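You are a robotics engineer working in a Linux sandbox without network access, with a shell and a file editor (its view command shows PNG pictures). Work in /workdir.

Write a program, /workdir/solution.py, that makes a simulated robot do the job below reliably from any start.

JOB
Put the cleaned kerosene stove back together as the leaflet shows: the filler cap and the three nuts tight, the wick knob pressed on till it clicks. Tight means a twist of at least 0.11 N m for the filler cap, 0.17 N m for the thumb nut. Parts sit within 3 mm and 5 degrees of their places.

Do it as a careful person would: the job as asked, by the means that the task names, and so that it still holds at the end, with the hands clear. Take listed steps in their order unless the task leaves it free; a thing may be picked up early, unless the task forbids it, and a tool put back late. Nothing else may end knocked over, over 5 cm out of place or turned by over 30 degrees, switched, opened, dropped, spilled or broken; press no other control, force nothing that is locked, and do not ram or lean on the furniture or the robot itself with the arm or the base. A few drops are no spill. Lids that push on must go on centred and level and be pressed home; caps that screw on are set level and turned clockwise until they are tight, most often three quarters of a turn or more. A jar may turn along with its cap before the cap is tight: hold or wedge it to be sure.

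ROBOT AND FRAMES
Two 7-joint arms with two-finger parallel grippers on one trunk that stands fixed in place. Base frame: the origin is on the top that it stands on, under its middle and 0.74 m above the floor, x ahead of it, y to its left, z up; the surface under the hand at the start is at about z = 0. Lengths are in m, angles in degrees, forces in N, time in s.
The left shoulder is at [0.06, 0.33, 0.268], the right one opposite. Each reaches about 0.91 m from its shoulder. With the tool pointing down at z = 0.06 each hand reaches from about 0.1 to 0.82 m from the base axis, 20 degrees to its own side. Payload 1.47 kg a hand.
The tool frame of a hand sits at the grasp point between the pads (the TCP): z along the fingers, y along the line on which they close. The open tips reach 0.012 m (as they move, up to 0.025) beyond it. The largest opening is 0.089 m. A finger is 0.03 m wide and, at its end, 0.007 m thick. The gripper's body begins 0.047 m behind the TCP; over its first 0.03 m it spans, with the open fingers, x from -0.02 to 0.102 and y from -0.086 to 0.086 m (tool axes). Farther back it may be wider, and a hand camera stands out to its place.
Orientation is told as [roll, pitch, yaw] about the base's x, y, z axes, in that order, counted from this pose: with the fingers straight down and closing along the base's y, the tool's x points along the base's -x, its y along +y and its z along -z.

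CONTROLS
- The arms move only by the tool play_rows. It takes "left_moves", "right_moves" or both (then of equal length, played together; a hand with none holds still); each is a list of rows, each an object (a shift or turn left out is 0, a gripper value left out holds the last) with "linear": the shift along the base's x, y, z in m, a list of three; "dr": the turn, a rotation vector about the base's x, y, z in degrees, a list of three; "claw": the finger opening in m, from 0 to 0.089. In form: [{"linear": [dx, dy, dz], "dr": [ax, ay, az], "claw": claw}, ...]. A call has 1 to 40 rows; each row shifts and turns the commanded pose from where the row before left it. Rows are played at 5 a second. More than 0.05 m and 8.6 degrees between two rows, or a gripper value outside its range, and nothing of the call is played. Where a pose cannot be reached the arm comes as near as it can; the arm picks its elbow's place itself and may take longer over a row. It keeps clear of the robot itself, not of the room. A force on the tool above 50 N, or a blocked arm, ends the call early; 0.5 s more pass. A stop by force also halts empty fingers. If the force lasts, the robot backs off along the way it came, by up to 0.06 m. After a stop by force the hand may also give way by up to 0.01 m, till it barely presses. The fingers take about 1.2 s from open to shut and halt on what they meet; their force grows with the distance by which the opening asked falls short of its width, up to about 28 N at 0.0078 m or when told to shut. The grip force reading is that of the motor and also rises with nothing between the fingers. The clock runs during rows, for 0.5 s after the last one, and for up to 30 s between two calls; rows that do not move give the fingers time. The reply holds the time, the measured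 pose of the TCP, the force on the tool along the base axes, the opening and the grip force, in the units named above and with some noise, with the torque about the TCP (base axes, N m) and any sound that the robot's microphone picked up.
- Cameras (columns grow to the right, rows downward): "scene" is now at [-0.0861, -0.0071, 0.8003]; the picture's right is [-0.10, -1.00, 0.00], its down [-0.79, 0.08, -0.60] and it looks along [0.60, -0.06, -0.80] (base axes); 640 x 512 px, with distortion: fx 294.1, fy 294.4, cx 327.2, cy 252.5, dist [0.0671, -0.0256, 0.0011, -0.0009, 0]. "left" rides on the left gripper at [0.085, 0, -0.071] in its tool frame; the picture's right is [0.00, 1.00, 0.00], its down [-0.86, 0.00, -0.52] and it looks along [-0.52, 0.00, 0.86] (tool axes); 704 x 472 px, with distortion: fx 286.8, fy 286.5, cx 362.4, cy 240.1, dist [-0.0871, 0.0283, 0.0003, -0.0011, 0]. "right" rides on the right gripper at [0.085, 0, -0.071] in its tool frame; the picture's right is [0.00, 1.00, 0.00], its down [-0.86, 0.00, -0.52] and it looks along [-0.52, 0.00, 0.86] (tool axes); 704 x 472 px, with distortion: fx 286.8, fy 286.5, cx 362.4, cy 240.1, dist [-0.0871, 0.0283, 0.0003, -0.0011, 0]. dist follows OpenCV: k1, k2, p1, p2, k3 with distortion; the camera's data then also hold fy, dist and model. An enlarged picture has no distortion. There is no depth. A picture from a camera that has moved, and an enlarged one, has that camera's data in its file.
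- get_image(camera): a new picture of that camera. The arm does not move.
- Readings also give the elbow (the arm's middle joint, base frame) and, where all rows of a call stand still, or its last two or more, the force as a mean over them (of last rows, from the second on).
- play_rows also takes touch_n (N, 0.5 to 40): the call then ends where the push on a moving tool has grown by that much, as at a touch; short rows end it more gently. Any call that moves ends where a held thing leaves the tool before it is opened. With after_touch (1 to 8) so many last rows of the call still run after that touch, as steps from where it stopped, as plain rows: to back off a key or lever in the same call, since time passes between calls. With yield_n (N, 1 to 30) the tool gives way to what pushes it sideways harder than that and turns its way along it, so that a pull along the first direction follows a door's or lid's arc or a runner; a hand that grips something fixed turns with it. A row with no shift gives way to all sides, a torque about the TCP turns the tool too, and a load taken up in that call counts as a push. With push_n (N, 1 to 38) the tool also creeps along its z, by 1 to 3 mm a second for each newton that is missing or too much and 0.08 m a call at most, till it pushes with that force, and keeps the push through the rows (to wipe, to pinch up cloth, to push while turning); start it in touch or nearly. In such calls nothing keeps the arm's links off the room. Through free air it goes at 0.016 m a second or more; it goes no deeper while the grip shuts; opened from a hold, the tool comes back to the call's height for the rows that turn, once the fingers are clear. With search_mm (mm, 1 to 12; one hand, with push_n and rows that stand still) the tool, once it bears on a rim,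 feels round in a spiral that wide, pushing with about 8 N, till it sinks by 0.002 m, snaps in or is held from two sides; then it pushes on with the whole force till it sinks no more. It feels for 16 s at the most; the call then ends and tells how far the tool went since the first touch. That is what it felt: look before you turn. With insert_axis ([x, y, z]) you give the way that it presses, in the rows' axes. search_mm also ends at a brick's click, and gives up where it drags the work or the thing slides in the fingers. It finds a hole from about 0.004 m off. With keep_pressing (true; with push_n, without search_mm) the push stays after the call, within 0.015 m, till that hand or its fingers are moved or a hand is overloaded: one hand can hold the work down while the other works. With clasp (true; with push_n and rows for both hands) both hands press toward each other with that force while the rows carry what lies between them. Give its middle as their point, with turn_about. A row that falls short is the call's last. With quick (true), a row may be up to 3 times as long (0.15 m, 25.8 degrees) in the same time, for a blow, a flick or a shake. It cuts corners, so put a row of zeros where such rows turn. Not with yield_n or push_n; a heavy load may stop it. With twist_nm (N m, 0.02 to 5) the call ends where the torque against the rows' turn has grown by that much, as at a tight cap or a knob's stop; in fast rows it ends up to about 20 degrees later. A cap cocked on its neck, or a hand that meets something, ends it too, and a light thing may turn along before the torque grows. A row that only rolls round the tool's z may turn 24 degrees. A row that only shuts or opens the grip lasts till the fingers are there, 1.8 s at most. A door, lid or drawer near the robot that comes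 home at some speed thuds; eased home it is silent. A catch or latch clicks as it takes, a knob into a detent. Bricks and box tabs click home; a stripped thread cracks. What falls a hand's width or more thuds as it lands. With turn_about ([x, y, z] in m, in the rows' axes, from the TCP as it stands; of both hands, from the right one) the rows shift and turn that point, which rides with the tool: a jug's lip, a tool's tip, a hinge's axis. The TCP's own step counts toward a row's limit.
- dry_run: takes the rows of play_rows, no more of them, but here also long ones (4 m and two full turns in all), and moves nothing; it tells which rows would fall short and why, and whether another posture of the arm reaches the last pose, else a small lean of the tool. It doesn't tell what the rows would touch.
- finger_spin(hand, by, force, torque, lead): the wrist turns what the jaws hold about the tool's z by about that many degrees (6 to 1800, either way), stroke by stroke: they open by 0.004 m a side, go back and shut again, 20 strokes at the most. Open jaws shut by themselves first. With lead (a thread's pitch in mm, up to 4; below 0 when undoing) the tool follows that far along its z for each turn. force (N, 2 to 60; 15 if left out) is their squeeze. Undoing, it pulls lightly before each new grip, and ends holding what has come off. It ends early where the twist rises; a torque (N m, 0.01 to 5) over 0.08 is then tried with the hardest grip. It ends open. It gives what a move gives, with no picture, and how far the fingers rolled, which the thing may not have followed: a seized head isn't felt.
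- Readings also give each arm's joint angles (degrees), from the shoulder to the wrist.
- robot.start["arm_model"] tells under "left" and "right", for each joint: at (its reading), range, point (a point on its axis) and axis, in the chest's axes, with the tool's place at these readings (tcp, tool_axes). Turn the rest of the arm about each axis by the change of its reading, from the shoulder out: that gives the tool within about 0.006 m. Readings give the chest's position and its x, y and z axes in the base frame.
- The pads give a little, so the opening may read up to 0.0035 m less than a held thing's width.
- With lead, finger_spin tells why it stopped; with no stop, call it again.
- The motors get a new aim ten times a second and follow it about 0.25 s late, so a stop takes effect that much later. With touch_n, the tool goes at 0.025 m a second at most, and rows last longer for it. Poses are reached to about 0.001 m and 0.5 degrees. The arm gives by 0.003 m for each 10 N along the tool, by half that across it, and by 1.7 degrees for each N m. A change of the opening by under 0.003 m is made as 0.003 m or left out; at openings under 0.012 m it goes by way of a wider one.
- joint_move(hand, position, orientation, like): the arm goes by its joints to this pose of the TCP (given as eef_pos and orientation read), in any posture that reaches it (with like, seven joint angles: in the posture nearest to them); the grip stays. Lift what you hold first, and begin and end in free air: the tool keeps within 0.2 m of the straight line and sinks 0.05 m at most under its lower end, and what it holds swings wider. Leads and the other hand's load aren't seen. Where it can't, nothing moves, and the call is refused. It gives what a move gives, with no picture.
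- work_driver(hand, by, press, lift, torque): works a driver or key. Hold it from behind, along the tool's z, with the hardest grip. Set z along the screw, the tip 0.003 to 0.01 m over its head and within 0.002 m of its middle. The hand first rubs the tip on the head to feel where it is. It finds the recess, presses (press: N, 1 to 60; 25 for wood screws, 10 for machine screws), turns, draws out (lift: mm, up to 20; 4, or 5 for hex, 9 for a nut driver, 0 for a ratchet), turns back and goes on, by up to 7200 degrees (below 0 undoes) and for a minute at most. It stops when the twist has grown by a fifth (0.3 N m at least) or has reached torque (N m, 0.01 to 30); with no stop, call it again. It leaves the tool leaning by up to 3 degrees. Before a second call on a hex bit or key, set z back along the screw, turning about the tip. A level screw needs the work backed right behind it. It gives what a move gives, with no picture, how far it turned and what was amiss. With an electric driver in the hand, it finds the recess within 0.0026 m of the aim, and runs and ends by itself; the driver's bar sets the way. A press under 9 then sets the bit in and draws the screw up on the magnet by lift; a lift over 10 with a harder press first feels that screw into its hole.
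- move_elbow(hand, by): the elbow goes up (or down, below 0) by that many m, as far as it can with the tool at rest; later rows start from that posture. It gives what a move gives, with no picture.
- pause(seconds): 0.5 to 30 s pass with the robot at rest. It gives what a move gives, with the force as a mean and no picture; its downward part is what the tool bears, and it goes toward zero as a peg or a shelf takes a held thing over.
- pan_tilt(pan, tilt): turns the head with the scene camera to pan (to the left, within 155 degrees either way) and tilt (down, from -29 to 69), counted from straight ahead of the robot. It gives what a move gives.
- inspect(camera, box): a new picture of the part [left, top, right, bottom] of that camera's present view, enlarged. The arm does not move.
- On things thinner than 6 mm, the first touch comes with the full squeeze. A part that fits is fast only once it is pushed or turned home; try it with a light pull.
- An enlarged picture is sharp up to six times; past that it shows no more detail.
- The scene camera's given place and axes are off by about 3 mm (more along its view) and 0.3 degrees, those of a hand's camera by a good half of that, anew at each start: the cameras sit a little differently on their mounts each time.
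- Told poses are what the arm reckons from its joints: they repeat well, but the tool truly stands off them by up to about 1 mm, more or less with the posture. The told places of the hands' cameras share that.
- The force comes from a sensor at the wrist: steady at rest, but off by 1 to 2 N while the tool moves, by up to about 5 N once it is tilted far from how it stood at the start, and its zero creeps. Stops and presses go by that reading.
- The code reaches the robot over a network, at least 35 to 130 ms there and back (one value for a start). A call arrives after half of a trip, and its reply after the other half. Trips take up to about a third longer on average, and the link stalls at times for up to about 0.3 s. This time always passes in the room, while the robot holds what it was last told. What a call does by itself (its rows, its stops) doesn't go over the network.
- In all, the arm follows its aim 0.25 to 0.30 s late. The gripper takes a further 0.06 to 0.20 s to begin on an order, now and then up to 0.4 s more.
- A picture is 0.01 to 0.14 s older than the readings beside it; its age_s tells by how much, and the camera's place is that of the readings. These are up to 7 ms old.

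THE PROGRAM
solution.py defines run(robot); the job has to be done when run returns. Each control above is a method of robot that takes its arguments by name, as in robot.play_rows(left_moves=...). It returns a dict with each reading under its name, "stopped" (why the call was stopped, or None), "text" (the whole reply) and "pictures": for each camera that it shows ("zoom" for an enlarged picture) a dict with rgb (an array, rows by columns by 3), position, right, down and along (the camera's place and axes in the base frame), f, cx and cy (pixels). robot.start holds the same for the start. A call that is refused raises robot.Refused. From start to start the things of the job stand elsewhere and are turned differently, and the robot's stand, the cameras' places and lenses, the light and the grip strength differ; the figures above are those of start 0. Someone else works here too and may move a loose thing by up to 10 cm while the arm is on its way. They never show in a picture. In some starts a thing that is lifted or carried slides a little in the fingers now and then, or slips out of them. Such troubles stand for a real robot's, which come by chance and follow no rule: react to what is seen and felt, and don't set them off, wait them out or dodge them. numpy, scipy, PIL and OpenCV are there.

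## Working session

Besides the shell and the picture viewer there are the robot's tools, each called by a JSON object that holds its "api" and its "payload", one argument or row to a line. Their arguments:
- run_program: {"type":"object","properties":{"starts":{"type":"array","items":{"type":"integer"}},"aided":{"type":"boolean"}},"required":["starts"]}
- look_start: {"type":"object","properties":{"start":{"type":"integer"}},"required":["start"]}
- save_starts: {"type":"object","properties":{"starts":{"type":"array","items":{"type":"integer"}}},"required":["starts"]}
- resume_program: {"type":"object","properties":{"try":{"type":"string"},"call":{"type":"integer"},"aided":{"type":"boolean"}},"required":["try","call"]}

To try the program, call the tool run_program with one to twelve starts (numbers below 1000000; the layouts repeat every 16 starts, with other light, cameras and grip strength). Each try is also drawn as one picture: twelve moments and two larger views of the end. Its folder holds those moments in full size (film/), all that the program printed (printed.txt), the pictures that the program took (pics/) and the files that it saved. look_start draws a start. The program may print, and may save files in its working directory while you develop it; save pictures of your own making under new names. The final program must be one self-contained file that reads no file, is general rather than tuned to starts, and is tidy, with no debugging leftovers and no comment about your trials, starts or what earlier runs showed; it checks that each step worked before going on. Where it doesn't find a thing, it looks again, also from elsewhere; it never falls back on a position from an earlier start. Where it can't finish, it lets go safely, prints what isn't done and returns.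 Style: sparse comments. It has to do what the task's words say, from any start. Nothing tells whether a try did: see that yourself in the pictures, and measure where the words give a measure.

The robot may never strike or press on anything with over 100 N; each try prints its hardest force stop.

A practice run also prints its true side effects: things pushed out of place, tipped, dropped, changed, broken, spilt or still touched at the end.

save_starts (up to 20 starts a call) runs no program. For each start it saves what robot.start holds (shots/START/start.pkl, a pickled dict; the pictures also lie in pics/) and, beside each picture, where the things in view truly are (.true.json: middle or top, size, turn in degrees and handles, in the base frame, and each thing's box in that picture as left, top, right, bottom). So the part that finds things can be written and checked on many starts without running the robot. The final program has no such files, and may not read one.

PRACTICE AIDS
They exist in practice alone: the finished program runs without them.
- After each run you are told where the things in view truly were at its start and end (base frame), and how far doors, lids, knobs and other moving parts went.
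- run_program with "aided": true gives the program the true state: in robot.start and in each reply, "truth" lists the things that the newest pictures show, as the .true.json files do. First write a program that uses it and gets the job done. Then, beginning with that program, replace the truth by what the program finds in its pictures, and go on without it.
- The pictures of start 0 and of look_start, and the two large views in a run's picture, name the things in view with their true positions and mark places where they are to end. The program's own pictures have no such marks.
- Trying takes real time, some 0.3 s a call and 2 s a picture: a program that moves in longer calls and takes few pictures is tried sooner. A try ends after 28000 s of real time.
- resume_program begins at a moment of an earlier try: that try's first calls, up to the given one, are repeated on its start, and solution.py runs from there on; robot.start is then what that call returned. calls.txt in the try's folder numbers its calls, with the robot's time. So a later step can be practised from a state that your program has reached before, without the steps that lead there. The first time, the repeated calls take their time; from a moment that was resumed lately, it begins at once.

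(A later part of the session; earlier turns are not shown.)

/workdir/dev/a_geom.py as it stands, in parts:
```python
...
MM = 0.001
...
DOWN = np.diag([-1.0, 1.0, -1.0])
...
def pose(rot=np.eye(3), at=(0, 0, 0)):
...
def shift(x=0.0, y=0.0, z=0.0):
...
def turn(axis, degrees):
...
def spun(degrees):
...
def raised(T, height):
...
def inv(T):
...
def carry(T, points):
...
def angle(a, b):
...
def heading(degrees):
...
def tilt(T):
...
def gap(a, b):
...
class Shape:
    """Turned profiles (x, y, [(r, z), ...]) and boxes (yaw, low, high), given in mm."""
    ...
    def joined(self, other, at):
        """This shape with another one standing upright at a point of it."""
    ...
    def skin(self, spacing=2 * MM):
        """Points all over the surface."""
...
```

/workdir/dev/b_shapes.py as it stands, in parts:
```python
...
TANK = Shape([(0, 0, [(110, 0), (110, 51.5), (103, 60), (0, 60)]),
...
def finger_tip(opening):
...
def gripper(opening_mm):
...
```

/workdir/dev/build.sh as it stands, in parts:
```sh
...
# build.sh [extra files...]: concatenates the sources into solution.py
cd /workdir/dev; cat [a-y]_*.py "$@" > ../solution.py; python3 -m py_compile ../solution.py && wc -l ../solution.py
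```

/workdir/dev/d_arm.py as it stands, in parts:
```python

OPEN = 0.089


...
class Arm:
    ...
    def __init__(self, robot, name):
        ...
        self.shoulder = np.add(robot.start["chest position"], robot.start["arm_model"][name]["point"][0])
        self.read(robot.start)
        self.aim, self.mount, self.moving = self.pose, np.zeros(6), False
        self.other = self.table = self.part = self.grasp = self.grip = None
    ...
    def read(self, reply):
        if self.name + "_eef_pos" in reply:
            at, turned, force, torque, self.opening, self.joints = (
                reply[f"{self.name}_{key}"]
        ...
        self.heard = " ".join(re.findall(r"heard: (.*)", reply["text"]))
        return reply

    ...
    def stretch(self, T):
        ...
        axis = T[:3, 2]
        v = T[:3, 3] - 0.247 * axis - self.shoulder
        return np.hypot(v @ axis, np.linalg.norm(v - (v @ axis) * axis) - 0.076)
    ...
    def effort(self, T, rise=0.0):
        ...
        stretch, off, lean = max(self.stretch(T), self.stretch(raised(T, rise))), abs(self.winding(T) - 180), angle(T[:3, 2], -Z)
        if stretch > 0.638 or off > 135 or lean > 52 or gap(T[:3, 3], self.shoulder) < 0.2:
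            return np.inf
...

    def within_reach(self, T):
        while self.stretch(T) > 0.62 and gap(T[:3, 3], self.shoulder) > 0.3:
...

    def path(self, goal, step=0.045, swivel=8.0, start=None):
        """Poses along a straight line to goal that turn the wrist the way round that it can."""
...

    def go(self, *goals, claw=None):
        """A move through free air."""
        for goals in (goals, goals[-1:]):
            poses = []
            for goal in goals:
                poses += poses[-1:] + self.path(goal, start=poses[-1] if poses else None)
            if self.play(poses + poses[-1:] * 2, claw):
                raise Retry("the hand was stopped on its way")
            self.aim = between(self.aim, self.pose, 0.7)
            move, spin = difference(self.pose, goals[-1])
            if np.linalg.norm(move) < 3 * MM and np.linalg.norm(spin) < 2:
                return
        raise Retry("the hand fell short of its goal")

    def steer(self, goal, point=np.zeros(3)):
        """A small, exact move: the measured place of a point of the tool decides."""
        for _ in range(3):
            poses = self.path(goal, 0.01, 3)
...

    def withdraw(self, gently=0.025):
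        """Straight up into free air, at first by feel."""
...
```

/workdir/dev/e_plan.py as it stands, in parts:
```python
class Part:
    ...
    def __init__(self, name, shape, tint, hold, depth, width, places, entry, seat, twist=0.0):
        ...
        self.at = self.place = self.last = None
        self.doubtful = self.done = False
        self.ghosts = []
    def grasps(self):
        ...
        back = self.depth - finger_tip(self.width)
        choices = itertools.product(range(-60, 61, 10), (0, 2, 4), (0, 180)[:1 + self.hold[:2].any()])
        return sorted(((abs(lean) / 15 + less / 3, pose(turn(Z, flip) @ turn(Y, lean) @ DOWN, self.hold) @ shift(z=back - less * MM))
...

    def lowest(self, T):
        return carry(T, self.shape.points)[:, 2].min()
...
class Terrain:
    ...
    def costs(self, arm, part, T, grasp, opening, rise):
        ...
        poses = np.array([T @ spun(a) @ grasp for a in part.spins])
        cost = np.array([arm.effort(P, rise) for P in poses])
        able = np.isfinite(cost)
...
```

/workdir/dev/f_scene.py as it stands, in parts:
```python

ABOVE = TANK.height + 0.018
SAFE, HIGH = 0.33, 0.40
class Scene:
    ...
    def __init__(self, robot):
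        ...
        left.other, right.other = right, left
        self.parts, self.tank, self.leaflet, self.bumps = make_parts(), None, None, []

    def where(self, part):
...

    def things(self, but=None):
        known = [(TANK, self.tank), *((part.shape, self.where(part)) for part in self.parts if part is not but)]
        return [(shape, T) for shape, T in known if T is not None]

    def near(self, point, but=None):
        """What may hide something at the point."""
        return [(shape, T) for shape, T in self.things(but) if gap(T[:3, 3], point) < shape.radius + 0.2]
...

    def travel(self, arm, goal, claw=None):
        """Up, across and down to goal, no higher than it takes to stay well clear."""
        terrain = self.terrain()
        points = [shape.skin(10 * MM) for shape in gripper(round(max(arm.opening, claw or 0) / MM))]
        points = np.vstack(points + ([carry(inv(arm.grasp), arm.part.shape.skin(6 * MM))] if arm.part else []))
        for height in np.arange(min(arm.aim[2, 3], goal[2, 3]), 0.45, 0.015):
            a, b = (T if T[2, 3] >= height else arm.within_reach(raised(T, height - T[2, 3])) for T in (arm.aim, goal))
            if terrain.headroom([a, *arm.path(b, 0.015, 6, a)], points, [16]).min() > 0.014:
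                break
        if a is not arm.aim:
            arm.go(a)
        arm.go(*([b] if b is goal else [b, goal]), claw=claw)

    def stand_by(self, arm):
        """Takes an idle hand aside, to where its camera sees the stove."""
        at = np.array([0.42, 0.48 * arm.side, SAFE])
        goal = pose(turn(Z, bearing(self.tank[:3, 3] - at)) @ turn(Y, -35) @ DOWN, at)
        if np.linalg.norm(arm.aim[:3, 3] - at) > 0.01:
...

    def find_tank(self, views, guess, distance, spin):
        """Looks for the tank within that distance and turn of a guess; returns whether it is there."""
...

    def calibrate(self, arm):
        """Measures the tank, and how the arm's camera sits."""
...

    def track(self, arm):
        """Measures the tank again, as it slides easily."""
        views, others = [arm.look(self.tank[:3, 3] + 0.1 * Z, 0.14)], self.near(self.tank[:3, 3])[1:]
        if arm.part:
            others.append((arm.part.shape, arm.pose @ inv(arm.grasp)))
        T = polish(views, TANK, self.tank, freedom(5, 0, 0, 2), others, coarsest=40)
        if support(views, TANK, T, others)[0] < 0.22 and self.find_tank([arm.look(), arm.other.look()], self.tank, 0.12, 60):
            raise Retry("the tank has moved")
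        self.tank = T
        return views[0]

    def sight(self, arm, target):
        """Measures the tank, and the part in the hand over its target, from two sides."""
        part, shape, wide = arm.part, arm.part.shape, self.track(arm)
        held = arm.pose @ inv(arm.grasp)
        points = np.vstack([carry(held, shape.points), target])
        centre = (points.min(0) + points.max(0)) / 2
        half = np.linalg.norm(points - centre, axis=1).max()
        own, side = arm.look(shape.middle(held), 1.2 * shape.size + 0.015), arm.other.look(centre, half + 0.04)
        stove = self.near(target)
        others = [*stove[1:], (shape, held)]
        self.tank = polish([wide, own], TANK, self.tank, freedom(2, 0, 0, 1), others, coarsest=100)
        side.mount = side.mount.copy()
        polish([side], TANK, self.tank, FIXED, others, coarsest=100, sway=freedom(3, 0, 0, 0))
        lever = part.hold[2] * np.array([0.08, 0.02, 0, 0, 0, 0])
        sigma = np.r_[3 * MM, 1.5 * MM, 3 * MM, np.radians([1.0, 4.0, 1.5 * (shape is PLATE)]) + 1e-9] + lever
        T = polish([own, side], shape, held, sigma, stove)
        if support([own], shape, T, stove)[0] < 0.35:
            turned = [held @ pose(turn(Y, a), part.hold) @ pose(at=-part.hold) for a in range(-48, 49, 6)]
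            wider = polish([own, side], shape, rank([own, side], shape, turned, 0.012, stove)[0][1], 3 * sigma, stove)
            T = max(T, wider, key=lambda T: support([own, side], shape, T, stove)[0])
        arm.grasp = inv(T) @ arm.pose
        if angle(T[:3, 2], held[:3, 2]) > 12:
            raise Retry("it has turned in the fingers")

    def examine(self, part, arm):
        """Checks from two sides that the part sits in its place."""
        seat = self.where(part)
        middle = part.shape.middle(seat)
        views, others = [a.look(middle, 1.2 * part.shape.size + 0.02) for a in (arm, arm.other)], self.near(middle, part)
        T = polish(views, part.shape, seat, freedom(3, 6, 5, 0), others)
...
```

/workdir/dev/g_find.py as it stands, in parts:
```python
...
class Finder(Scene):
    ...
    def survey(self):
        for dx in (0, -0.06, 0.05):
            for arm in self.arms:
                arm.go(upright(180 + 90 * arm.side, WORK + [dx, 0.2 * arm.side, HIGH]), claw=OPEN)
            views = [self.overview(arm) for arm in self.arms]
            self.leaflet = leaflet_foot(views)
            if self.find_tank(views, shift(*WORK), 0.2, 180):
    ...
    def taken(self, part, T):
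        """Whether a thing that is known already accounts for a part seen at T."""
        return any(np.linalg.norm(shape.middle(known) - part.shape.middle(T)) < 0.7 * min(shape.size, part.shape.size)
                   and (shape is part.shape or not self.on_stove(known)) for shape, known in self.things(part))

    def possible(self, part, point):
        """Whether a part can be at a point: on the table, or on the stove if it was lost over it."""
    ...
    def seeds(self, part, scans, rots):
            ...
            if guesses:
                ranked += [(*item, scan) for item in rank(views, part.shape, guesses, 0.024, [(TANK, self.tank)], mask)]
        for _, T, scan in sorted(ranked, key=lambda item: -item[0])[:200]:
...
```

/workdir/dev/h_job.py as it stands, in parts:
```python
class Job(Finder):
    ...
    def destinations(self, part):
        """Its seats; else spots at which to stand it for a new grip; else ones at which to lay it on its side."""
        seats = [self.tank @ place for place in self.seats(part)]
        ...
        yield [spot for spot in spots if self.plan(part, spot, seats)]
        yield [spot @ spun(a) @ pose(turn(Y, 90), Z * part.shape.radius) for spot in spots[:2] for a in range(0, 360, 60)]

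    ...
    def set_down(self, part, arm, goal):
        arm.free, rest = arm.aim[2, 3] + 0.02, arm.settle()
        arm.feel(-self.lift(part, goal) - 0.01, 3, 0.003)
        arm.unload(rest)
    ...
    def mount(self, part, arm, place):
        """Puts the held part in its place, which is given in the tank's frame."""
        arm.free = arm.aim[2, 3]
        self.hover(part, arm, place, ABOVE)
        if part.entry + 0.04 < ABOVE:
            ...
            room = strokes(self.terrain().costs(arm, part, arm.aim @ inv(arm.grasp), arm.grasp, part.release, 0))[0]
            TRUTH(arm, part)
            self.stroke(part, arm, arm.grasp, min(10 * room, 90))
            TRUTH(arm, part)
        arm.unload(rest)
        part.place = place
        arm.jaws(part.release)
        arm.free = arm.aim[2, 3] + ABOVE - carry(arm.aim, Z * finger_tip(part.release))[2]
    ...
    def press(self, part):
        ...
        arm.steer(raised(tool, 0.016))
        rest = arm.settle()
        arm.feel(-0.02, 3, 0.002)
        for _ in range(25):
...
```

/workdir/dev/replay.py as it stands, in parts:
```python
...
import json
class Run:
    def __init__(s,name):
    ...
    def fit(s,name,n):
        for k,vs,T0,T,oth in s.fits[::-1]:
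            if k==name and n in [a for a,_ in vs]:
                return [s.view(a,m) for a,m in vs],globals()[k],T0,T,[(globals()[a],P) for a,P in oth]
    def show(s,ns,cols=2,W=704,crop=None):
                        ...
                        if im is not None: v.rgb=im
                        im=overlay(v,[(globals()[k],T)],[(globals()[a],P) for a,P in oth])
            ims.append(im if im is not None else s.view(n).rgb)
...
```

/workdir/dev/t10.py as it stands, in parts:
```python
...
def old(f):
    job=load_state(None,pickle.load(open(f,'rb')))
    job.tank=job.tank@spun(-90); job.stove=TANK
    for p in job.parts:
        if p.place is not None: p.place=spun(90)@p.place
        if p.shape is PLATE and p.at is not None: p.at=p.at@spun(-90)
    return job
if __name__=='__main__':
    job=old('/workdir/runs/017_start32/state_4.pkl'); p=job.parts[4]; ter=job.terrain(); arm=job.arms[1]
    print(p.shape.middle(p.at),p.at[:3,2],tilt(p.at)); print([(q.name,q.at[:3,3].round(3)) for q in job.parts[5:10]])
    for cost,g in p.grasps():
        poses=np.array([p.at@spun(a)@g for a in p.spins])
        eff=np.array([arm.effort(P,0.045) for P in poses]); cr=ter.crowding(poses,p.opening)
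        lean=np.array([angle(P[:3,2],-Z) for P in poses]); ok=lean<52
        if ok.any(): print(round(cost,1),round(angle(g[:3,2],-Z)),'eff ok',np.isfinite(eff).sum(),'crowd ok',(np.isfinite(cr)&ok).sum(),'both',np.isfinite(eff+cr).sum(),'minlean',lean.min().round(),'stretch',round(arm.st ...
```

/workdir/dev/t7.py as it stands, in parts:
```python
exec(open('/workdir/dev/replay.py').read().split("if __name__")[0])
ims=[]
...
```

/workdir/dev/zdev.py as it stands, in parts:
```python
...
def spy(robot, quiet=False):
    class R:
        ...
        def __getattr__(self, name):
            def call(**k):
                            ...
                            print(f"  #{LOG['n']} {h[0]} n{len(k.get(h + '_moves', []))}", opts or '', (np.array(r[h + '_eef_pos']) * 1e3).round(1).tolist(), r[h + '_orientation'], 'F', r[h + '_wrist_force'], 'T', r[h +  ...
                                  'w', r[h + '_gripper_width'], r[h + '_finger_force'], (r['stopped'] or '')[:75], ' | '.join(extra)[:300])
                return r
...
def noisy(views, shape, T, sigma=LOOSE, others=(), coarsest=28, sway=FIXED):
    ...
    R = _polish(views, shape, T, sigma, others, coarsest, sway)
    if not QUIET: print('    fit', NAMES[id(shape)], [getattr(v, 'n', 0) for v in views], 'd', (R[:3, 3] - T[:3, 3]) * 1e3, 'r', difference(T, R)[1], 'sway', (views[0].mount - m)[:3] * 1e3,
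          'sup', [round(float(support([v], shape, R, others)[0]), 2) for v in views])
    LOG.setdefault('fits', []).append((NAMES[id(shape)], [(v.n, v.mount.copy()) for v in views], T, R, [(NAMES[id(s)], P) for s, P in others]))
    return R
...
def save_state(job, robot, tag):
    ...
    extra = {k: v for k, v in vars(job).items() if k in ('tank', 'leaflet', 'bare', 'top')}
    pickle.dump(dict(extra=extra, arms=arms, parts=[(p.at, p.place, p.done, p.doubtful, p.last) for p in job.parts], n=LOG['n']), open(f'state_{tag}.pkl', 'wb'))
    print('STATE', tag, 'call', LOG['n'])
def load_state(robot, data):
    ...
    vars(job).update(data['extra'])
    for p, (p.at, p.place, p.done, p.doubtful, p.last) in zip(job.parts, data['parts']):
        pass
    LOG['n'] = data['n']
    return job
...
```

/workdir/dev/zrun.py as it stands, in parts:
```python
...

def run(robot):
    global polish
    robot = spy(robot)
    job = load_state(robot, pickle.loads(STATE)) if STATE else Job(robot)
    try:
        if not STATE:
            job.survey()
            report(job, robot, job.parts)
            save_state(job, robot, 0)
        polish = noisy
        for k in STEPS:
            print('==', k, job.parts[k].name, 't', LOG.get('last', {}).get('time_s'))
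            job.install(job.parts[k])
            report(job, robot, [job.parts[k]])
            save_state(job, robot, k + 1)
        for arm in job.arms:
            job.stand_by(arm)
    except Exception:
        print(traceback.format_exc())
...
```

```bash
cd /workdir/dev; python3 - <<'E'
from ed import *
# ---- planning
between('e_plan.py','        choices = itertools.product(range(-60','    def lowest','''        choices = itertools.product(range(-140, 141, 10), (0, 2, 4), (0, -5, 5), (0, 180)[:1 + self.hold[:2].any()])
        grasps = [(abs(lean) / 15 + less / 3 + abs(aside) / 5,
                   pose(turn(Z, flip) @ turn(Y, lean) @ DOWN, self.hold) @ shift(aside * MM, 0, back - less * MM))
                  for lean, less, aside, flip in choices if abs(lean) > 90 or not aside]
        return sorted(grasps, key=lambda choice: choice[0])

''')
sub('e_plan.py','cost = np.array([arm.effort(P, rise) for P in poses])','cost = np.array([arm.effort(P, rise) if -P[2, 2] > np.cos(np.radians(52)) else np.inf for P in poses])')
sub('e_plan.py','self.doubtful = self.done = False','self.doubtful = self.done = self.clicked = False')
# ---- arm
sub('d_arm.py','or off > 135 or lean > 52 or','or off > 135 or')
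between('d_arm.py','    def within_reach','    def path','''    def within_reach(self, T, limit=0.62):
        while self.stretch(T) > limit and gap(T[:3, 3], self.shoulder) > 0.3:
            T = pose(at=-0.003 * heading(self.outward(T[:3, 3]))) @ T
        return T

    def ascent(self, T, height):
        """Poses from T up to a height, as straight as the reach allows."""
        rise, limit = height - T[2, 3], max(self.stretch(T), 0.625)
        if rise < MM:
            return [T]
        middle, top = (self.within_reach(raised(T, share * rise), limit) for share in (0.5, 1))
        return [T, middle, top] if gap(top[:3, 3], T[:3, 3]) > 5 * MM else [T, top]

    def lift_elbow(self):
        """The elbow drifts sideways in time, which brings the upper arm down on to things."""
        wrist = carry(self.pose, -WRIST * Z)
        aside = (self.elbow - self.shoulder) @ heading(self.outward(wrist) + 90)
        if abs(aside) > 0.03:
            self.read(self.robot.move_elbow(hand=self.name, by=0.1))
            print('   elbow', round(aside, 3), round((self.elbow - self.shoulder) @ heading(self.outward(wrist) + 90), 3), self.joints)

''')
sub('d_arm.py','v = T[:3, 3] - 0.247 * axis','v = T[:3, 3] - WRIST * axis')
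sub('d_arm.py','OPEN = 0.089\n','OPEN, WRIST = 0.089, 0.247\n')
between('d_arm.py','            at, turned, force, torque','        return reply','''            at, turned, self.force, self.torque, self.opening, self.joints, self.elbow = (
                np.array(reply[f"{self.name}_{key}"])
                for key in ("eef_pos", "orientation", "wrist_force", "torque", "gripper_width", "joint angles", "elbow"))
            self.pose = pose(Rotation.from_euler("xyz", turned, degrees=True).as_matrix() @ DOWN, at)
            self.opening = float(self.opening)
        self.heard += "".join(re.findall(r"heard:(.*)", reply["text"]))
''')
sub('d_arm.py','''        self.read(robot.start)
''','''        self.heard = ""
        self.read(robot.start)
''')
between('d_arm.py','    def go(self','    def steer','''    def go(self, *goals, claw=None):
        """A move through free air."""
        for goals in (goals, goals[-1:]):
            poses = []
            for goal in goals:
                poses += poses[-1:] + self.path(goal, start=poses[-1] if poses else None)
            if self.play(poses + poses[-1:] * 2, claw):
                self.free = min(self.aim[2, 3] + 0.1, 0.4)
                raise Retry("the hand was stopped on its way")
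            self.aim = between(self.aim, self.pose, 0.7)
            self.lift_elbow()
            move, spin = difference(self.pose, goals[-1])
            if np.linalg.norm(move) < 3 * MM and np.linalg.norm(spin) < 2:
                return
        raise Retry("the hand fell short of its goal")

''')
between('d_arm.py','    def withdraw',None,'''    def twist(self, point):
        """The torque on the tool about the vertical through a point."""
        force = self.settle()
        return (self.torque + np.cross(self.pose[:3, 3] - point, force))[2]

    def withdraw(self, gently=0.025):
        """Straight up into free air, at first by feel."""
        height = self.free - self.aim[2, 3]
        if height > MM and self.feel(min(height, gently), 18):
            raise Retry("the hand caught on something")
        poses, self.free = self.ascent(self.aim, self.free)[1:], 0.0
        if poses:
            self.go(*poses)
''')
# ---- scene
sub('f_scene.py','ABOVE = TANK.height + 0.018','ABOVE = TANK.height + 0.022')
sub('f_scene.py','''        self.parts, self.tank, self.leaflet, self.bumps = make_parts(), None, None, []
''','''        self.parts, self.stove, self.bumps = make_parts(), TANK, []
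        self.tank = self.leaflet = None
''')
between('f_scene.py','    def things','    def near','''    def things(self, but=None):
        """The stove as far as it is built, then the other parts whose places are known."""
        known = [(part.shape, self.where(part)) for part in self.parts if part is not but and not part.done]
        return [(shape, T) for shape, T in [(self.stove, self.tank), *known] if T is not None]

''')
between('f_scene.py','    def travel','    def stand_by','''    def travel(self, arm, goal, claw=None):
        """Up, across and down to goal, no higher than it takes to stay well clear."""
        terrain, openings = self.terrain(), np.linspace(arm.opening, arm.opening if claw is None else claw, 3)
        points = [shape.skin(10 * MM) for opening in set(np.round(openings / MM)) for shape in gripper(opening)]
        points = np.vstack(points + ([carry(inv(arm.grasp), arm.part.shape.skin(6 * MM))] if arm.part else []))
        lowest = max(arm.aim[2, 3], goal[2, 3])
        for height in np.arange(lowest, max(lowest, 0.45) + MM, 0.015):
            up, down = arm.ascent(arm.aim, height), arm.ascent(goal, height)[::-1]
            if terrain.headroom([up[-1], *arm.path(down[0], 0.015, 6, up[-1])], points, [16]).min() > 0.02:
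                break
        if up[1:]:
            arm.go(*up[1:])
        arm.go(down[0], claw=claw)
        if down[1:]:
            arm.go(*down[1:])

''')
s=open('f_scene.py').read()
i=s.index('    def find_tank'); j=s.index('    def calibrate')
s=s[:i]+s[i:j].replace('TANK','self.stove')+s[j:]
open('f_scene.py','w').write(s)
between('f_scene.py','    def track',None,'''    def track(self, arm):
        """Measures the stove again, as it slides easily."""
        views, others = [arm.look(self.tank[:3, 3] + 0.1 * Z, 0.14)], self.near(self.tank[:3, 3])[1:]
        if arm.part:
            others.append((arm.part.shape, arm.pose @ inv(arm.grasp)))
        T = polish(views, self.stove, self.tank, freedom(5, 0, 0, 2), others, coarsest=40)
        if support(views, self.stove, T, others)[0] < 0.22 and self.find_tank([arm.look(), arm.other.look()], self.tank, 0.12, 60):
            raise Retry("the tank has moved")
        self.tank = T
        return views[0]

    def sight(self, arm, target):
        """Measures the stove, and the part in the hand over its target, from two sides."""
        part, shape, wide = arm.part, arm.part.shape, self.track(arm)
        held = arm.pose @ inv(arm.grasp)
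        points = np.vstack([carry(held, shape.points), target])
        centre = (points.min(0) + points.max(0)) / 2
        half = np.linalg.norm(points - centre, axis=1).max()
        own, side = arm.look(shape.middle(held), 1.2 * shape.size + 0.015), arm.other.look(centre, half + 0.04)
        stove = self.near(target)
        others = [*stove[1:], (shape, held)]
        self.tank = polish([wide, own], self.stove, self.tank, freedom(2, 0, 0, 1), others, coarsest=100)
        side.mount = side.mount.copy()
        polish([side], self.stove, self.tank, FIXED, others, coarsest=100, sway=freedom(3, 0, 0, 0))
        lever = part.hold[2] * np.array([0.08, 0.02, 0, 0, 0, 0])
        sigma = np.r_[3 * MM, 1.5 * MM, 3 * MM, np.radians([1.0, 4.0, 2 * (shape is PLATE)]) + 1e-9] + lever
        T = polish([own, side], shape, held, sigma, stove)
        if support([own], shape, T, stove)[0] < 0.35:
            turned = [held @ pose(turn(Y, a), part.hold) @ pose(at=-part.hold) for a in range(-48, 49, 6)]
            wider = polish([own, side], shape, rank([own, side], shape, turned, 0.012, stove)[0][1], 3 * sigma, stove)
            T = max(T, wider, key=lambda T: support([own, side], shape, T, stove)[0])
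        arm.grasp = inv(T) @ arm.pose
        if angle(T[:3, 2], held[:3, 2]) > 12:
            raise Retry("it has turned in the fingers")

    def sits(self, part, place, views, least, above=0.0):
        """Whether the views show the part in that place on the stove, or up to so far above it."""
        seat = self.tank @ place
        others = self.near(seat[:3, 3], part)
        T = polish(views, part.shape, raised(seat, above / 2), freedom(3, 6, 5, 0), others)
        off, share = part.shape.middle(T) - part.shape.middle(seat), support(views, part.shape, T, others)[0]
        print('   sits', off * 1e3, round(tilt(T), 1), round(share, 2), round(colour_share(views, part.shape, T, part.tint, others), 2))
        return share > least and np.hypot(*off[:2]) < 3.5 * MM and -4 * MM < off[2] < above + 3.5 * MM and tilt(T) < 5

    def close_ups(self, part, place, arm):
        """Pictures of a place on the stove from all round."""
        middle, half = part.shape.middle(self.tank @ place), 1.2 * part.shape.size + 0.02
        self.stand_by(arm.other)
        views = self.circle(arm, middle, half, ABOVE + 0.04 - middle[2], 0.02)
        self.track(arm)
        return views

    def examine(self, part, arm):
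        """Checks that the part sits in its place, from more sides if in doubt."""
        middle = part.shape.middle(self.where(part))
        views = [a.look(middle, 1.2 * part.shape.size + 0.02) for a in (arm, arm.other)]
        return self.sits(part, part.place, views, 0.4) or self.sits(part, part.place, self.close_ups(part, part.place, arm), 0.33)
''')
# ---- finder
between('g_find.py','        return any(np.linalg.norm(shape.middle(known)','    def possible','''        known = [(other.shape, self.where(other)) for other in self.parts if other is not part]
        return any(np.linalg.norm(shape.middle(P) - part.shape.middle(T)) < 0.7 * min(shape.size, part.shape.size)
                   and (shape is part.shape or not self.on_stove(P)) for shape, P in known if P is not None)

''')
sub('g_find.py','0.024, [(TANK, self.tank)], mask','0.024, [(self.stove, self.tank)], mask')
sub('g_find.py','''        for dx in (0, -0.06, 0.05):
''','''        for arm in self.arms:
            arm.go(arm.ascent(arm.aim, SAFE)[-1])
        for dx in (0, -0.06, 0.05):
''')
# ---- job
sub('h_job.py','for spot in spots[:2] for a in range(0, 360, 60)]','for spot in spots for a in (140, 180, 220)]')
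sub('h_job.py','else ones at which to lay it on its side."""','else ones at which to lay it, top toward the robot."""')
sub('h_job.py','''        arm.free = arm.aim[2, 3]
        self.hover(part, arm, place, ABOVE)''','''        arm.free, arm.heard = arm.aim[2, 3], ""
        self.hover(part, arm, place, ABOVE)''')
sub('h_job.py','''            TRUTH(arm, part)
            self.stroke(part, arm, arm.grasp, min(10 * room, 90))
            TRUTH(arm, part)
        arm.unload(rest)
        part.place = place
''','''            self.stroke(part, arm, arm.aim @ inv(arm.grasp), arm.grasp, min(10 * room, 90))
        arm.unload(rest)
        part.place, part.clicked = place, "snap" in arm.heard
''')
between('h_job.py','''        rest = arm.settle()
        arm.feel(-0.02, 3, 0.002)''',None,'''        rest, arm.heard = arm.settle(), ""
        arm.feel(-0.02, 3, 0.002)
        for _ in range(25):
            load = arm.settle() - rest
            if re.search("snap|click", arm.heard) or load[2] > 38:
                break
            arm.step(np.r_[np.clip(load[:2] * 0.3, -1.5, 1.5), -2] * MM)
        arm.unload(rest)
        part.clicked = bool(re.search("snap|click", arm.heard))
        arm.withdraw(0.005)

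    def stroke(self, part, arm, T, grasp, span):
        """Turns the part at T clockwise under a light push; returns whether it began to resist."""
        poses = [raised(T, -(2 + a / 150) * MM) @ spun(-a) @ grasp for a in np.linspace(0, span, int(span / 7.5) + 2)]
        return arm.play(poses, twist_nm=0.7 * part.twist)

    def nip(self, part, arm, T, grasp, span, rest):
        """Turns the part at T on in small steps; returns whether it has come tight."""
        twists = [0.0]
        for a in range(3, min(span, 60), 3):
            arm.play([raised(T, -MM) @ spun(-a) @ grasp] * 3)
            twists.append(arm.twist(T[:3, 3]) - rest)
            if twists[-1] > 1.2 * part.twist + 0.015 or a > 20 and max(twists) < 0.4 * part.twist:
                break
        print('   nip', np.round(twists, 3))
        return np.sort(twists)[-1] > part.twist + 0.015

    def tighten(self, part):
        """Screws the part down stroke by stroke. It is tight when it resists a fresh grip."""
        place = raised(part.place, 2 * MM)
        arm, grasp = self.stance(part, self.tank @ place)
        rise = ABOVE + 0.01 - carry(self.tank @ place @ grasp, Z * finger_tip(part.release))[2]
        self.travel(arm, raised(self.tank @ place @ grasp, rise), claw=part.release)
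        self.track(arm)
        self.reach(arm, part, self.tank @ place @ grasp, rise)
        span = min(10 * strokes(self.terrain().costs(arm, part, self.tank @ place, grasp, part.release, 0))[0], 270)
        resists = tight = False
        for count in range(int(3000 / max(span, 30)) + 5):
            if count % 6 == 0:
                self.track(arm)
            T = self.tank @ place
            arm.steer(T @ grasp)
            rest = arm.twist(T[:3, 3])
            arm.clasp(part)
            if resists:
                tight, resists = self.nip(part, arm, T, grasp, span, rest), False
            else:
                resists = self.stroke(part, arm, T, grasp, span)
            arm.jaws(part.release)
            if tight:
                break
            turned = (lean_and_yaw(T @ grasp)[1] - lean_and_yaw(arm.aim)[1] + 20) % 360 - 20
            step = 16 if angle(arm.aim[:3, 2], -Z) < 1 else 8
            arm.play([T @ spun(-a) @ grasp for a in np.linspace(turned, 0, int(abs(turned) / step) + 2)])
        print('   tightened', count, span, tight)
        TRUTH(arm, part)
        arm.withdraw(0.012)
        return tight

    def recall(self, part):
        """Looks whether a part that was lost over the stove has fallen into a place of its own."""
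        for place in self.seats(part):
            if part.place is None and part.last is not None and gap(part.last, (self.tank @ place)[:3, 3]) < part.shape.radius + 0.04:
                views = self.close_ups(part, place, self.busy())
                if self.sits(part, place, views, 0.45, 8 * MM * (part.shape in (KNOB, CAP, NUT))):
                    part.place = place

    def bring(self, part):
        """Gets a part to its place from wherever it is, by way of the table if need be."""
        for _ in range(4):
            if part.at is None and not any(arm.part for arm in self.arms):
                self.recall(part)
                if part.place is None and not self.find(part):
                    raise GiveUp(f"the {part.name} is nowhere to be seen")
            if part.at is not None:
                self.pick(part)
            for arm in self.arms:
                if arm.part:
                    self.deliver(part, arm)
            if part.place is not None:
                return
        raise Retry("it never got to the stove")

    def install(self, part):
        if part.place is None:
            self.bring(part)
        if part.twist and not self.tighten(part):
            raise Retry("it does not come tight")
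        if part.shape is KNOB and not part.clicked:
            self.press(part)
        if not self.examine(part, self.busy()):
            if part.twist or part.clicked:
                raise Retry("it does not sit as it should")
            part.lose(self.where(part)[:3, 3])
            raise Retry("it is not in its place")
        if part.shape is KNOB and not part.clicked:
            raise Retry("it has not clicked")
        part.done, self.stove = True, self.stove.joined(part.shape, part.place[:3, 3])

    def recover(self):
        """Brings the hands back into free air."""
        for arm in self.arms:
            if arm.free and not arm.part:
                arm.jaws(arm.opening + 8 * MM)
            arm.withdraw()

    def attempt(self, name, step, *arguments):
        for _ in range(7):
            try:
                self.recover()
                return step(*arguments)
            except (Retry, self.arms[0].robot.Refused) as trouble:
                print(f"{name}: {trouble}")
        raise GiveUp(f"{name}: failed seven times")

    def let_go(self):
        """Sets down whatever a hand still holds, and takes both hands aside."""
        for arm in self.arms:
            if arm.part:
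                part = arm.part
                spots = itertools.chain([self.free_spots(part)], self.destinations(part))
                goals = (self.placing(self.terrain(), arm, part, goals, arm.grasp)[1] for goals in spots)
                goal = next((T for T in goals if T is not None and not self.on_stove(T)), None)
                if goal is None:
                    goal = arm.aim @ inv(arm.grasp)
                    goal = raised(goal, -part.lowest(goal))
                else:
                    self.travel(arm, raised(goal, self.lift(part, goal)) @ arm.grasp)
                self.set_down(part, arm, goal)
        if self.tank is not None:
            for arm in sorted(self.arms, key=lambda arm: arm is not self.busy()):
                self.stand_by(arm)
''')
sub('h_job.py','arm.feel(-self.lift(part, goal) - 0.01, 3, 0.003)','arm.feel((goal @ arm.grasp)[2, 3] - arm.aim[2, 3] - 0.01, 3, 0.003)')
open('y_run.py','w').write('''

def run(robot):
    job = Job(robot)
    try:
        job.attempt("survey", job.survey)
        for part in job.parts:
            job.attempt(part.name, job.install, part)
    except GiveUp as trouble:
        print(trouble)
    try:
        job.attempt("clearing the hands", job.let_go)
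    except GiveUp as trouble:
        print(trouble)
    left = [part.name for part in job.parts if not part.done]
    print("Not done: " + ", ".join(left) if left else "The stove is assembled.")
''')
# ---- dev
sub('zdev.py','''    for p, (p.at, p.place, p.done, p.doubtful, p.last) in zip(job.parts, data['parts']):
        pass
''','''    job.stove = TANK
    for a in job.arms: a.heard = ''
    if not data.get('v'): job.tank = job.tank @ spun(-90)
    for p, (p.at, p.place, p.done, p.doubtful, p.last) in zip(job.parts, data['parts']):
        if not data.get('v'):
            if p.place is not None: p.place = spun(90) @ p.place
            if p.shape is PLATE and p.at is not None: p.at = p.at @ spun(-90)
        if p.done: job.stove = job.stove.joined(p.shape, p.place[:3, 3])
''')
sub('zdev.py','dict(extra=extra,','dict(v=2, extra=extra,')
sub('zdev.py',"print('    fit', NAMES[id(shape)],","print('    fit', NAMES.get(id(shape), 'STOVE'),")
sub('zdev.py',"append((NAMES[id(shape)], [(v.n, v.mount.copy()) for v in views], T, R, [(NAMES[id(s)], P) for s, P in others]))","append((NAMES.get(id(shape), shape.given), [(v.n, v.mount.copy()) for v in views], T, R, [(NAMES.get(id(s), s.given), P) for s, P in others]))")
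sub('zdev.py',"(r['stopped'] or '')[:75], ' | '.join(extra)[:300])","(r['stopped'] or '')[:75], ' | '.join(extra)[:300], r[h + '_joint angles'] if 'leant' in r['text'] or r['stopped'] and 'force on the tool changed' not in r['stopped'] else '')")
sub('zrun.py',"            job.survey()","            job.attempt('survey', job.survey)")
sub('zrun.py',"job.install(job.parts[k])","job.attempt(job.parts[k].name, job.install, job.parts[k])")
sub('zrun.py',"""        for arm in job.arms:
            job.stand_by(arm)
    except""","""        job.attempt('end', job.let_go)
    except""")
sub('zrun.py',"'\\n' * 60","'\\n' * 900")
sub('replay.py',"globals()[k],T0,T,[(globals()[a],P) for a,P in oth]","S(k),T0,T,[(S(a),P) for a,P in oth]")
sub('replay.py',"[(globals()[k],T)],[(globals()[a],P) for a,P in oth]","[(S(k),T)],[(S(a),P) for a,P in oth]")
sub('replay.py',"if k==name and","if (k if isinstance(k,str) else 'STOVE')==name and")
sub('replay.py',"class Run:","S=lambda k: globals()[k] if isinstance(k,str) else Shape(*k)\nclass Run:")
sub('t10.py','''    job.tank=job.tank@spun(-90); job.stove=TANK
    for p in job.parts:
        if p.place is not None: p.place=spun(90)@p.place
        if p.shape is PLATE and p.at is not None: p.at=p.at@spun(-90)
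''','')
between('t10.py',"if __name__",None,'''if __name__=='__main__':
    def tr(job,p):
        t0=time.time(); out=[]
        for k,goals in enumerate(job.destinations(p)):
            r=job.plan(p,p.at,goals)
            if r:
                arm,at,g=r; keep=p.at; p.at=None; c,T=job.placing(job.terrain(),arm,p,goals,g); p.at=keep
                print(p.name,'tilt',round(tilt(p.at)),'level',k,arm.name,'rel',round(angle(g[:3,2],-Z)),'pick',round(angle((at@g)[:3,2],-Z)),'put',round(angle((T@g)[:3,2],-Z)),T[:3,3].round(2),f'{time.time()-t0:.0f}s'); return k,T
        print(p.name,'tilt',round(tilt(p.at)),'NONE',f'{time.time()-t0:.0f}s'); return 0,None
    job=old('/workdir/runs/017_start32/state_4.pkl')
    for i,flip in ((4,0),(10,0),(11,1),(4,1)):
        p=job.parts[i]
        if flip: p.at=pose(turn(Y,180),(*p.at[:2,3],p.shape.height+0.008))
        for _ in range(3):
            k,T=tr(job,p)
            if k==0: break
            p.at=T
    for s in (33,36,44,43,41,35):
        job=old(f'/workdir/runs/017_start{s}/state_10.pkl') if os.path.exists(f'/workdir/runs/017_start{s}/state_10.pkl') else None
        if job: print(s,end=' '); tr(job,job.parts[10])
''')
E
python3 t10.py
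```

```text
inner flame tube tilt 85 level 2 right rel 80 pick 5 put 22 [ 0.54 -0.53  0.02] 3s
inner flame tube tilt 90 level 0 right rel 40 pick 51 put 40 [0.45 0.01 0.1 ] 1s
top plate tilt 0 level 0 left rel 0 pick 0 put 0 [0.45 0.01 0.17] 0s
thumb nut tilt 180 level 2 left rel 130 pick 50 put 40 [0.41 0.48 0.01] 4s
thumb nut tilt 90 level 0 left rel 40 pick 50 put 40 [0.36 0.01 0.18] 1s
inner flame tube tilt 180 NONE 3s
33 top plate tilt 0 level 0 left rel 0 pick 0 put 0 [0.55 0.04 0.17] 0s
36 top plate tilt 0 level 0 left rel 0 pick 0 put 0 [0.51 0.07 0.17] 0s
44 top plate tilt 0 level 0 left rel 0 pick 0 put 0 [ 0.62 -0.07  0.17] 0s
43 top plate tilt 0 level 0 left rel 0 pick 0 put 0 [0.63 0.02 0.17] 0s
41 top plate tilt 0 level 0 left rel 0 pick 0 put 0 [0.52 0.11 0.17] 0s
35 top plate tilt 5 level 0 left rel 0 pick 5 put 0 [0.54 0.04 0.17] 0s
```

```bash
cd /workdir/dev; sed -i 's/\[a-y\]_\*.py "\$@"/[a-y]_*.py "$@"/' build.sh; python3 steps.py 10 14 017_start36; ./build.sh zdev.py zrun.py zsteps.py; ls /workdir/runs/017_start36/../; python3 - <<'E'
import pickle
n=pickle.load(open('/workdir/runs/017_start36/state_10.pkl','rb'))['n']
print(open('/workdir/runs/017_start36/calls.txt').read().split('\n')[n-3:n+3])
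E
grep -c . /workdir/runs/017_start36/calls.txt; grep -n "STATE 10" -B6 -A3 /workdir/runs/017_start36/printed.txt | cut -c1-150
```

```text
call 440
1646 ../solution.py
002_start0
003_start0
005_start0
006_start0
007_start0
008_start0
009_start0
009_start12
010_start4
011_start4
012_start4
013_start4
014_start4
015_start4
016_start16
016_start17
016_start19
016_start21
016_start22
016_start23
016_start25
016_start27
016_start28
016_start31
017_start32
017_start33
017_start35
017_start36
017_start38
017_start41
017_start43
017_start44
018_start48
018_start59
['438 690.2 s inspect', '439 690.2 s inspect', '440 690.4 s get_image', '441 695.5 s play_rows', '442 698.2 s play_rows', '443 698.3 s inspect']
492
538-  #435 r n1  [562.5, 137.5, 162.0] [0.0, 9.8, -138.9] F [-0.2, 0.3, 0.2] T [-0.05, -0.04, 0.0] w 0.0253 0.1  
539-  #436 r n5 {'touch_n': 18} [561.8, 137.7, 187.1] [0.0, 9.9, -138.9] F [-0.3, 0.1, 0.0] T [-0.03, -0.05, -0.01] w 0.0256 0.1  
540-  #437 r n3  [562.3, 137.5, 230.4] [0.0, 9.9, -138.9] F [0.0, 0.4, 0.5] T [-0.07, 0.0, 0.0] w 0.0256 0.0  
541-    fit POST [438, 439] d [ 1.058  0.053 -0.177] r [ 0.246 -0.067 -0.001] sway [-0. -0.  0.] sup [0.72, 0.78]
542-   examine [-0.828  0.66  -0.177] 0.3 0.7568728913118176 0.25886726515711966
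543-REPORT spacer post: [-2  0  0] t0/0
544:STATE 10 call 440
545-== 10 top plate t None
546-  #441 r n22  [419.9, -480.7, 329.9] [-0.1, -35.0, 81.2] F [0.6, 0.8, 0.9] T [-0.17, 0.07, 0.05] w 0.0887 0.0  
547-  #442 l n10  [461.9, 379.2, 106.2] [0.3, 0.0, -127.1] F [-0.1, 0.0, -0.6] T [0.01, 0.0, 0.0] w 0.0137 0.0  
```

{"api": "resume_program", "payload": {
  "try": "017_start36",
  "call": 440,
  "aided": true
}}

```text
start 36: the program ran to its end; ended at 1761 s after 656 calls; force stops 0; side effects: none; picture: runs/019_start36/film.png
truly, at the start (base frame, m): kerosene stove tank middle [0.509, 0.07, 0.094], turned 81.0 degrees; wick ring middle [0.636, -0.334, 0.031], turned 41.0 degrees; wick guide middle [0.582, -0.116, 0.027], turned 93.0 degrees; inner flame tube middle [0.566, -0.211, 0.043], turned 93.0 degrees; outer flame tube middle [0.454, -0.12, 0.042], turned 110.0 degrees; stove chimney middle [0.47, -0.345, 0.061], turned 162.0 degrees; stove top plate middle [0.493, 0.42, 0.035], turned 83.0 degrees; spacer post middle [0.654, -0.262, 0.064], turned 93.0 degrees; spacer post middle [0.65, -0.192, 0.064], turned 93.0 degrees; spacer post middle [0.646, -0.122, 0.064], turned 93.0 degrees; filler cap middle [0.494, 0.274, 0.013], turned -140.0 degrees; wick knob middle [0.676, 0.523, 0.017], turned 109.0 degrees; thumb nut middle [0.649, 0.282, 0.015], turned -110.0 degrees; thumb nut middle [0.659, 0.407, 0.015], turned -156.0 degrees; thumb nut middle [0.651, 0.458, 0.015], turned 83.0 degrees; stove leaflet middle [0.216, 0.024, 0.133], turned 84.0 degrees
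truly, at the end (base frame, m): kerosene stove tank middle [0.508, 0.071, 0.094], turned 81.0 degrees; inner flame tube middle [0.508, 0.071, 0.135], turned 120.0 degrees; outer flame tube middle [0.509, 0.072, 0.132], turned 148.0 degrees; stove chimney middle [0.508, 0.072, 0.113], turned -163.0 degrees; stove top plate middle [0.509, 0.071, 0.189], turned -40.0 degrees; spacer post middle [0.422, 0.085, 0.116], turned -152.0 degrees; spacer post middle [0.54, -0.011, 0.116], turned 118.0 degrees; spacer post middle [0.564, 0.139, 0.116], turned 71.0 degrees; filler cap middle [0.591, 0.058, 0.07], turned 147.0 degrees; wick knob middle [0.478, 0.15, 0.073], turned 21.0 degrees; thumb nut middle [0.54, -0.011, 0.183], turned -109.0 degrees; thumb nut middle [0.564, 0.14, 0.183], turned -150.0 degrees; thumb nut middle [0.421, 0.085, 0.183], turned 77.0 degrees; second stove board middle [0.523, 0.417, 0.009], turned 83.0 degrees; first stove board middle [0.535, -0.213, 0.019], turned 93.0 degrees
84.8, 209.1] [0.2, 0.2, -169.5] F [1.9, -3.0, -0.7] T [-0.17, -0.03, -0.01] w 0.0243 27.3   
      off [ 0.2 -1.5  0.3] [-0.2 -0.2  0.3]
  #1086 l n3  [421.7, 84.9, 209.1] [0.3, 0.1, -172.4] F [1.1, -3.1, -0.1] T [-0.19, -0.02, 0.05] w 0.0239 27.7   
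      off [ 0.8 -1.6  1.5] [-0.3 -0.1  0.3]
  #1087 l n3  [422.4, 85.0, 209.3] [0.3, 0.1, -175.1] F [3.5, -3.6, -0.8] T [-0.15, -0.06, 0.21] w 0.0236 27.8   
      off [ 1.5 -1.5  1.7] [-0.3 -0.1  0.6]
   nip [0.    0.059 0.22 ]
  #1088 l n1  [422.4, 84.9, 209.2] [0.4, 0.0, -175.1] F [0.1, 0.5, -0.7] T [-0.06, 0.01, 0.01] w 0.034 0.0   
      off [ 1.5 -1.6  1.6] [-0.4 -0.   0.6]
   tightened 6 170 True
      TRUE kerosene stove tank [0.508, 0.071, 0.094] 81.0 0 [0.0, 0.187]
      TRUE thumb nut [0.54, -0.011, 0.183] -109.0 0 [0.176, 0.19]
      TRUE thumb nut [0.564, 0.14, 0.183] -150.0 0 [0.176, 0.19]
      TRUE thumb nut [0.421, 0.085, 0.183] 77.0 0 [0.176, 0.19]
  #1090 l n3 {'touch_n': 18} [421.3, 86.3, 220.5] [-0.1, 0.1, -175.6] F [0.2, 0.4, -0.6] T [-0.04, 0.04, 0.0] w 0.034 0.0   
  #1091 l n3  [421.6, 86.7, 243.8] [-0.1, 0.1, -175.6] F [0.2, 0.5, -0.6] T [-0.06, 0.03, -0.01] w 0.034 0.0   
    fit NUT [1092, 1093] d [-0.609 -1.421  0.204] r [0.745 0.267 0.001] sway [-0.  0.  0.] sup [0.88, 0.81]
   sits [-0.576 -1.512  0.203] 0.8 0.84 0.43
REPORT thumb nut: [0 1 0] t0/0
STATE 14 call 1094
  #1095 l n4  [421.1, 86.7, 329.9] [-0.1, 0.1, -175.6] F [0.0, 0.3, -0.6] T [-0.04, 0.02, 0.0] w 0.034 0.1   
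  #1096 l n17  [419.9, 480.0, 330.0] [-0.2, -35.0, -77.6] F [2.3, 0.1, -1.3] T [-0.11, 0.26, -0.21] w 0.0883 0.0   
END []
```

```bash
cd /workdir/dev; ./pp.sh 019_start36 10 11 | cut -c1-140; grep -E "nip|tightened|sits|elbow|short|^[a-z ]*: |entered" /workdir/runs/019_start36/printed.txt | tail -n +5| cut -c1-140
```

```text
== 10 top plate t None
 #441 r n7 [549.0 125.4 329.4] [0.0 9.9 -138.9] F [0.1 0.4 0.3] Tz0.0 w 0.0256 
 #442 r n22 [418.8 -480.5 329.3] [0.1 -35.2 81.0] F [0.7 0.7 0.9] Tz0.07 w 0.0887 
 #443 l n7 [562.8 412.0 330.2] [0.0 0.0 -97.1] F [0.1 0.0 -0.7] Tz-0.01 w 0.0788 
 #444 l n8 [562.6 412.9 98.2] [0.0 -0.1 -97.0] F [0.2 0.0 -0.7] Tz-0.01 w 0.0788 
 fit PLATE [445] d [ 0.045 -0.461 0.555] r [ 0. 0. -0.159] sup [0.77]
 #446 l n4 [562.5 412.2 78.7] [0.0 -0.1 -97.0] F [0.1 0.1 -0.9] Tz0.0 w 0.0788 
 #447 l n7 {t4} [563.2 412.4 51.8] [0.0 -0.1 -97.0] F [0.0 0.2 -0.6] Tz-0.01 w 0.0788 
 #448 l n1 [563.2 412.3 51.8] [0.1 -0.1 -97.0] F [0.0 -0.2 -0.7] Tz0.01 w 0.0699 
 #449 l n3 {t18} [562.9 411.8 63.8] [0.5 0.0 -97.0] F [0.0 0.0 -3.9] Tz0.0 w 0.0699 
 #450 l n3 [562.6 412.4 96.1] [0.1 -0.2 -97.0] F [0.0 0.1 -3.9] Tz-0.01 w 0.0699 
 #451 l n6 [562.8 412.4 243.2] [0.1 -0.2 -97.0] F [0.1 0.0 -3.7] Tz-0.01 w 0.0699 
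 #452 l n18 [463.9 13.8 242.7] [0.0 0.0 141.5] F [0.1 -0.2 -4.0] Tz0.0 w 0.0699 
 fit STOVE [453] d [0.529 1.195 0. ] r [-0. 0. -0.873] sup [0.68]
 fit STOVE [453 454] d [ 0.1 0.019 -0. ] r [-0. 0. 0.04] sup [0.68 0.72]
 fit STOVE [455] d [-0. -0. 0.] r [0. 0. 0.] sway [-0.639 0.389 0. ] sup [0.71]
 fit PLATE [454 455] d [-0.651 0.547 0.001] r [-0.011 0.104 0.274] sup [0.76 0.8]
 #456 l n1 [463.5 16.0 242.1] [0.1 0.0 140.2] F [0.0 0.2 -4.2] Tz0.0 w 0.0699 
 #457 l n2 [463.5 15.6 242.2] [0.1 0.0 140.2] F [0.0 0.0 -3.9] Tz0.0 w 0.0699 
 #458 l n4 [463.3 15.9 223.4] [0.1 0.0 140.2] F [-0.1 0.0 -3.9] Tz0.0 w 0.0699 
 #459 l n7 {t4} [463.5 15.4 214.7] [0.1 0.0 140.2] F [0.0 0.0 -3.7] Tz0.02 w 0.0699 
 #460 l n2 [463.5 15.4 214.8] [0.1 0.0 140.2] F [-0.1 0.2 -3.7] Tz0.01 w 0.0699 
 entered 5.7268 [-0.068 -0.966 9.183]
 load [-0.1 0.2 0.2] height 9.2731
 #461 l n7 {t3} [463.8 15.4 206.0] [0.0 0.1 140.3] F [-0.1 0.2 -2.8] Tz0.02 w 0.0699 TOUCH7
 short 0.4731
 #462 l n2 [463.8 15.4 206.0] [0.0 0.1 140.3] F [-0.2 0.4 -3.4] Tz0.06 w 0.0699 
 #463 l n1 [464.0 16.3 206.0] [0.0 0.1 140.3] F [0.2 0.0 -0.8] Tz-0.01 w 0.0771 
 #464 l n4 {t18} [463.4 15.9 225.3] [0.0 0.1 140.3] F [0.1 0.0 -0.9] Tz-0.01 w 0.0771 
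 #465 l n2 [463.5 15.8 225.3] [0.0 0.1 140.3] F [0.0 0.0 -0.9] Tz-0.01 w 0.0771 
 fit PLATE [466 467] d [ 0.044 -0.41 0.052] r [ 0.02 -0.004 0.002] sup [0.73 0.76]
 sits [ 0.043 -0.416 0.052] 0.0 0.74 0.71
REPORT top plate: [-1 0 0] t0/0
STATE 11 call 468
   short 6.770168629069734
   elbow 0.034 0.034 [ 15.8  24.7  25.3  84.  -11.   73.5 -26.6]
   nip [0.   0.02 0.01 0.01 0.01 0.01 0.01 0.02]
   nip [ 0.    -0.02   0.    -0.02   0.    -0.009 -0.    -0.   ]
   nip [ 0.    0.02 -0.    0.03  0.03  0.03  0.03  0.03]
   nip [0.   0.   0.01 0.02 0.01 0.02 0.02 0.02]
   nip [0.    0.01  0.01  0.009 0.019 0.039 0.019 0.009]
   nip [0.   0.14 0.33]
   tightened 21 170 True
   sits [ 0.027  0.056 -0.011] 0.5 0.84 0.56
   entered 4.954050547176847 [-0.037 -0.039  6.045]
   short 6.045949452823162
   nip [0.   0.02 0.02 0.01 0.02 0.01 0.02 0.01]
   nip [0.   0.02 0.02 0.02 0.02 0.03 0.02 0.01]
   nip [ 0.   -0.01  0.03  0.03  0.03  0.02  0.03  0.02]
   nip [ 0.    0.11  0.05  0.04 -0.    0.09  0.16  0.27]
   tightened 20 160 True
   sits [-1.281  0.549 -0.283] 0.9 0.84 0.54
   elbow 0.039 0.039 [-23.1  34.8  19.6  90.7 -13.3  56.9 -77.2]
   entered 4.785957615305703 [0.032 0.118 6.217]
   short 6.214042384694308
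   nip [ 0.     0.02   0.019  0.02  -0.     0.009  0.02   0.02 ]
   nip [0.    0.02  0.02  0.03  0.02  0.021 0.031 0.031]
   nip [0.    0.011 0.031 0.021 0.021 0.021 0.021 0.021]
   nip [0.    0.031 0.031 0.031 0.031 0.032 0.041 0.031]
   nip [ 0.     0.023  0.013  0.003  0.013  0.003 -0.031  0.003]
   nip [0.    0.019 0.03  0.011 0.03  0.022 0.022 0.032]
   nip [0.    0.021 0.021 0.012 0.021 0.021 0.001 0.021]
   tightened 21 170 False
thumb nut: it does not come tight
   nip [0.    0.059 0.22 ]
   tightened 6 170 True
   sits [-0.576 -1.512  0.203] 0.8 0.84 0.43
```

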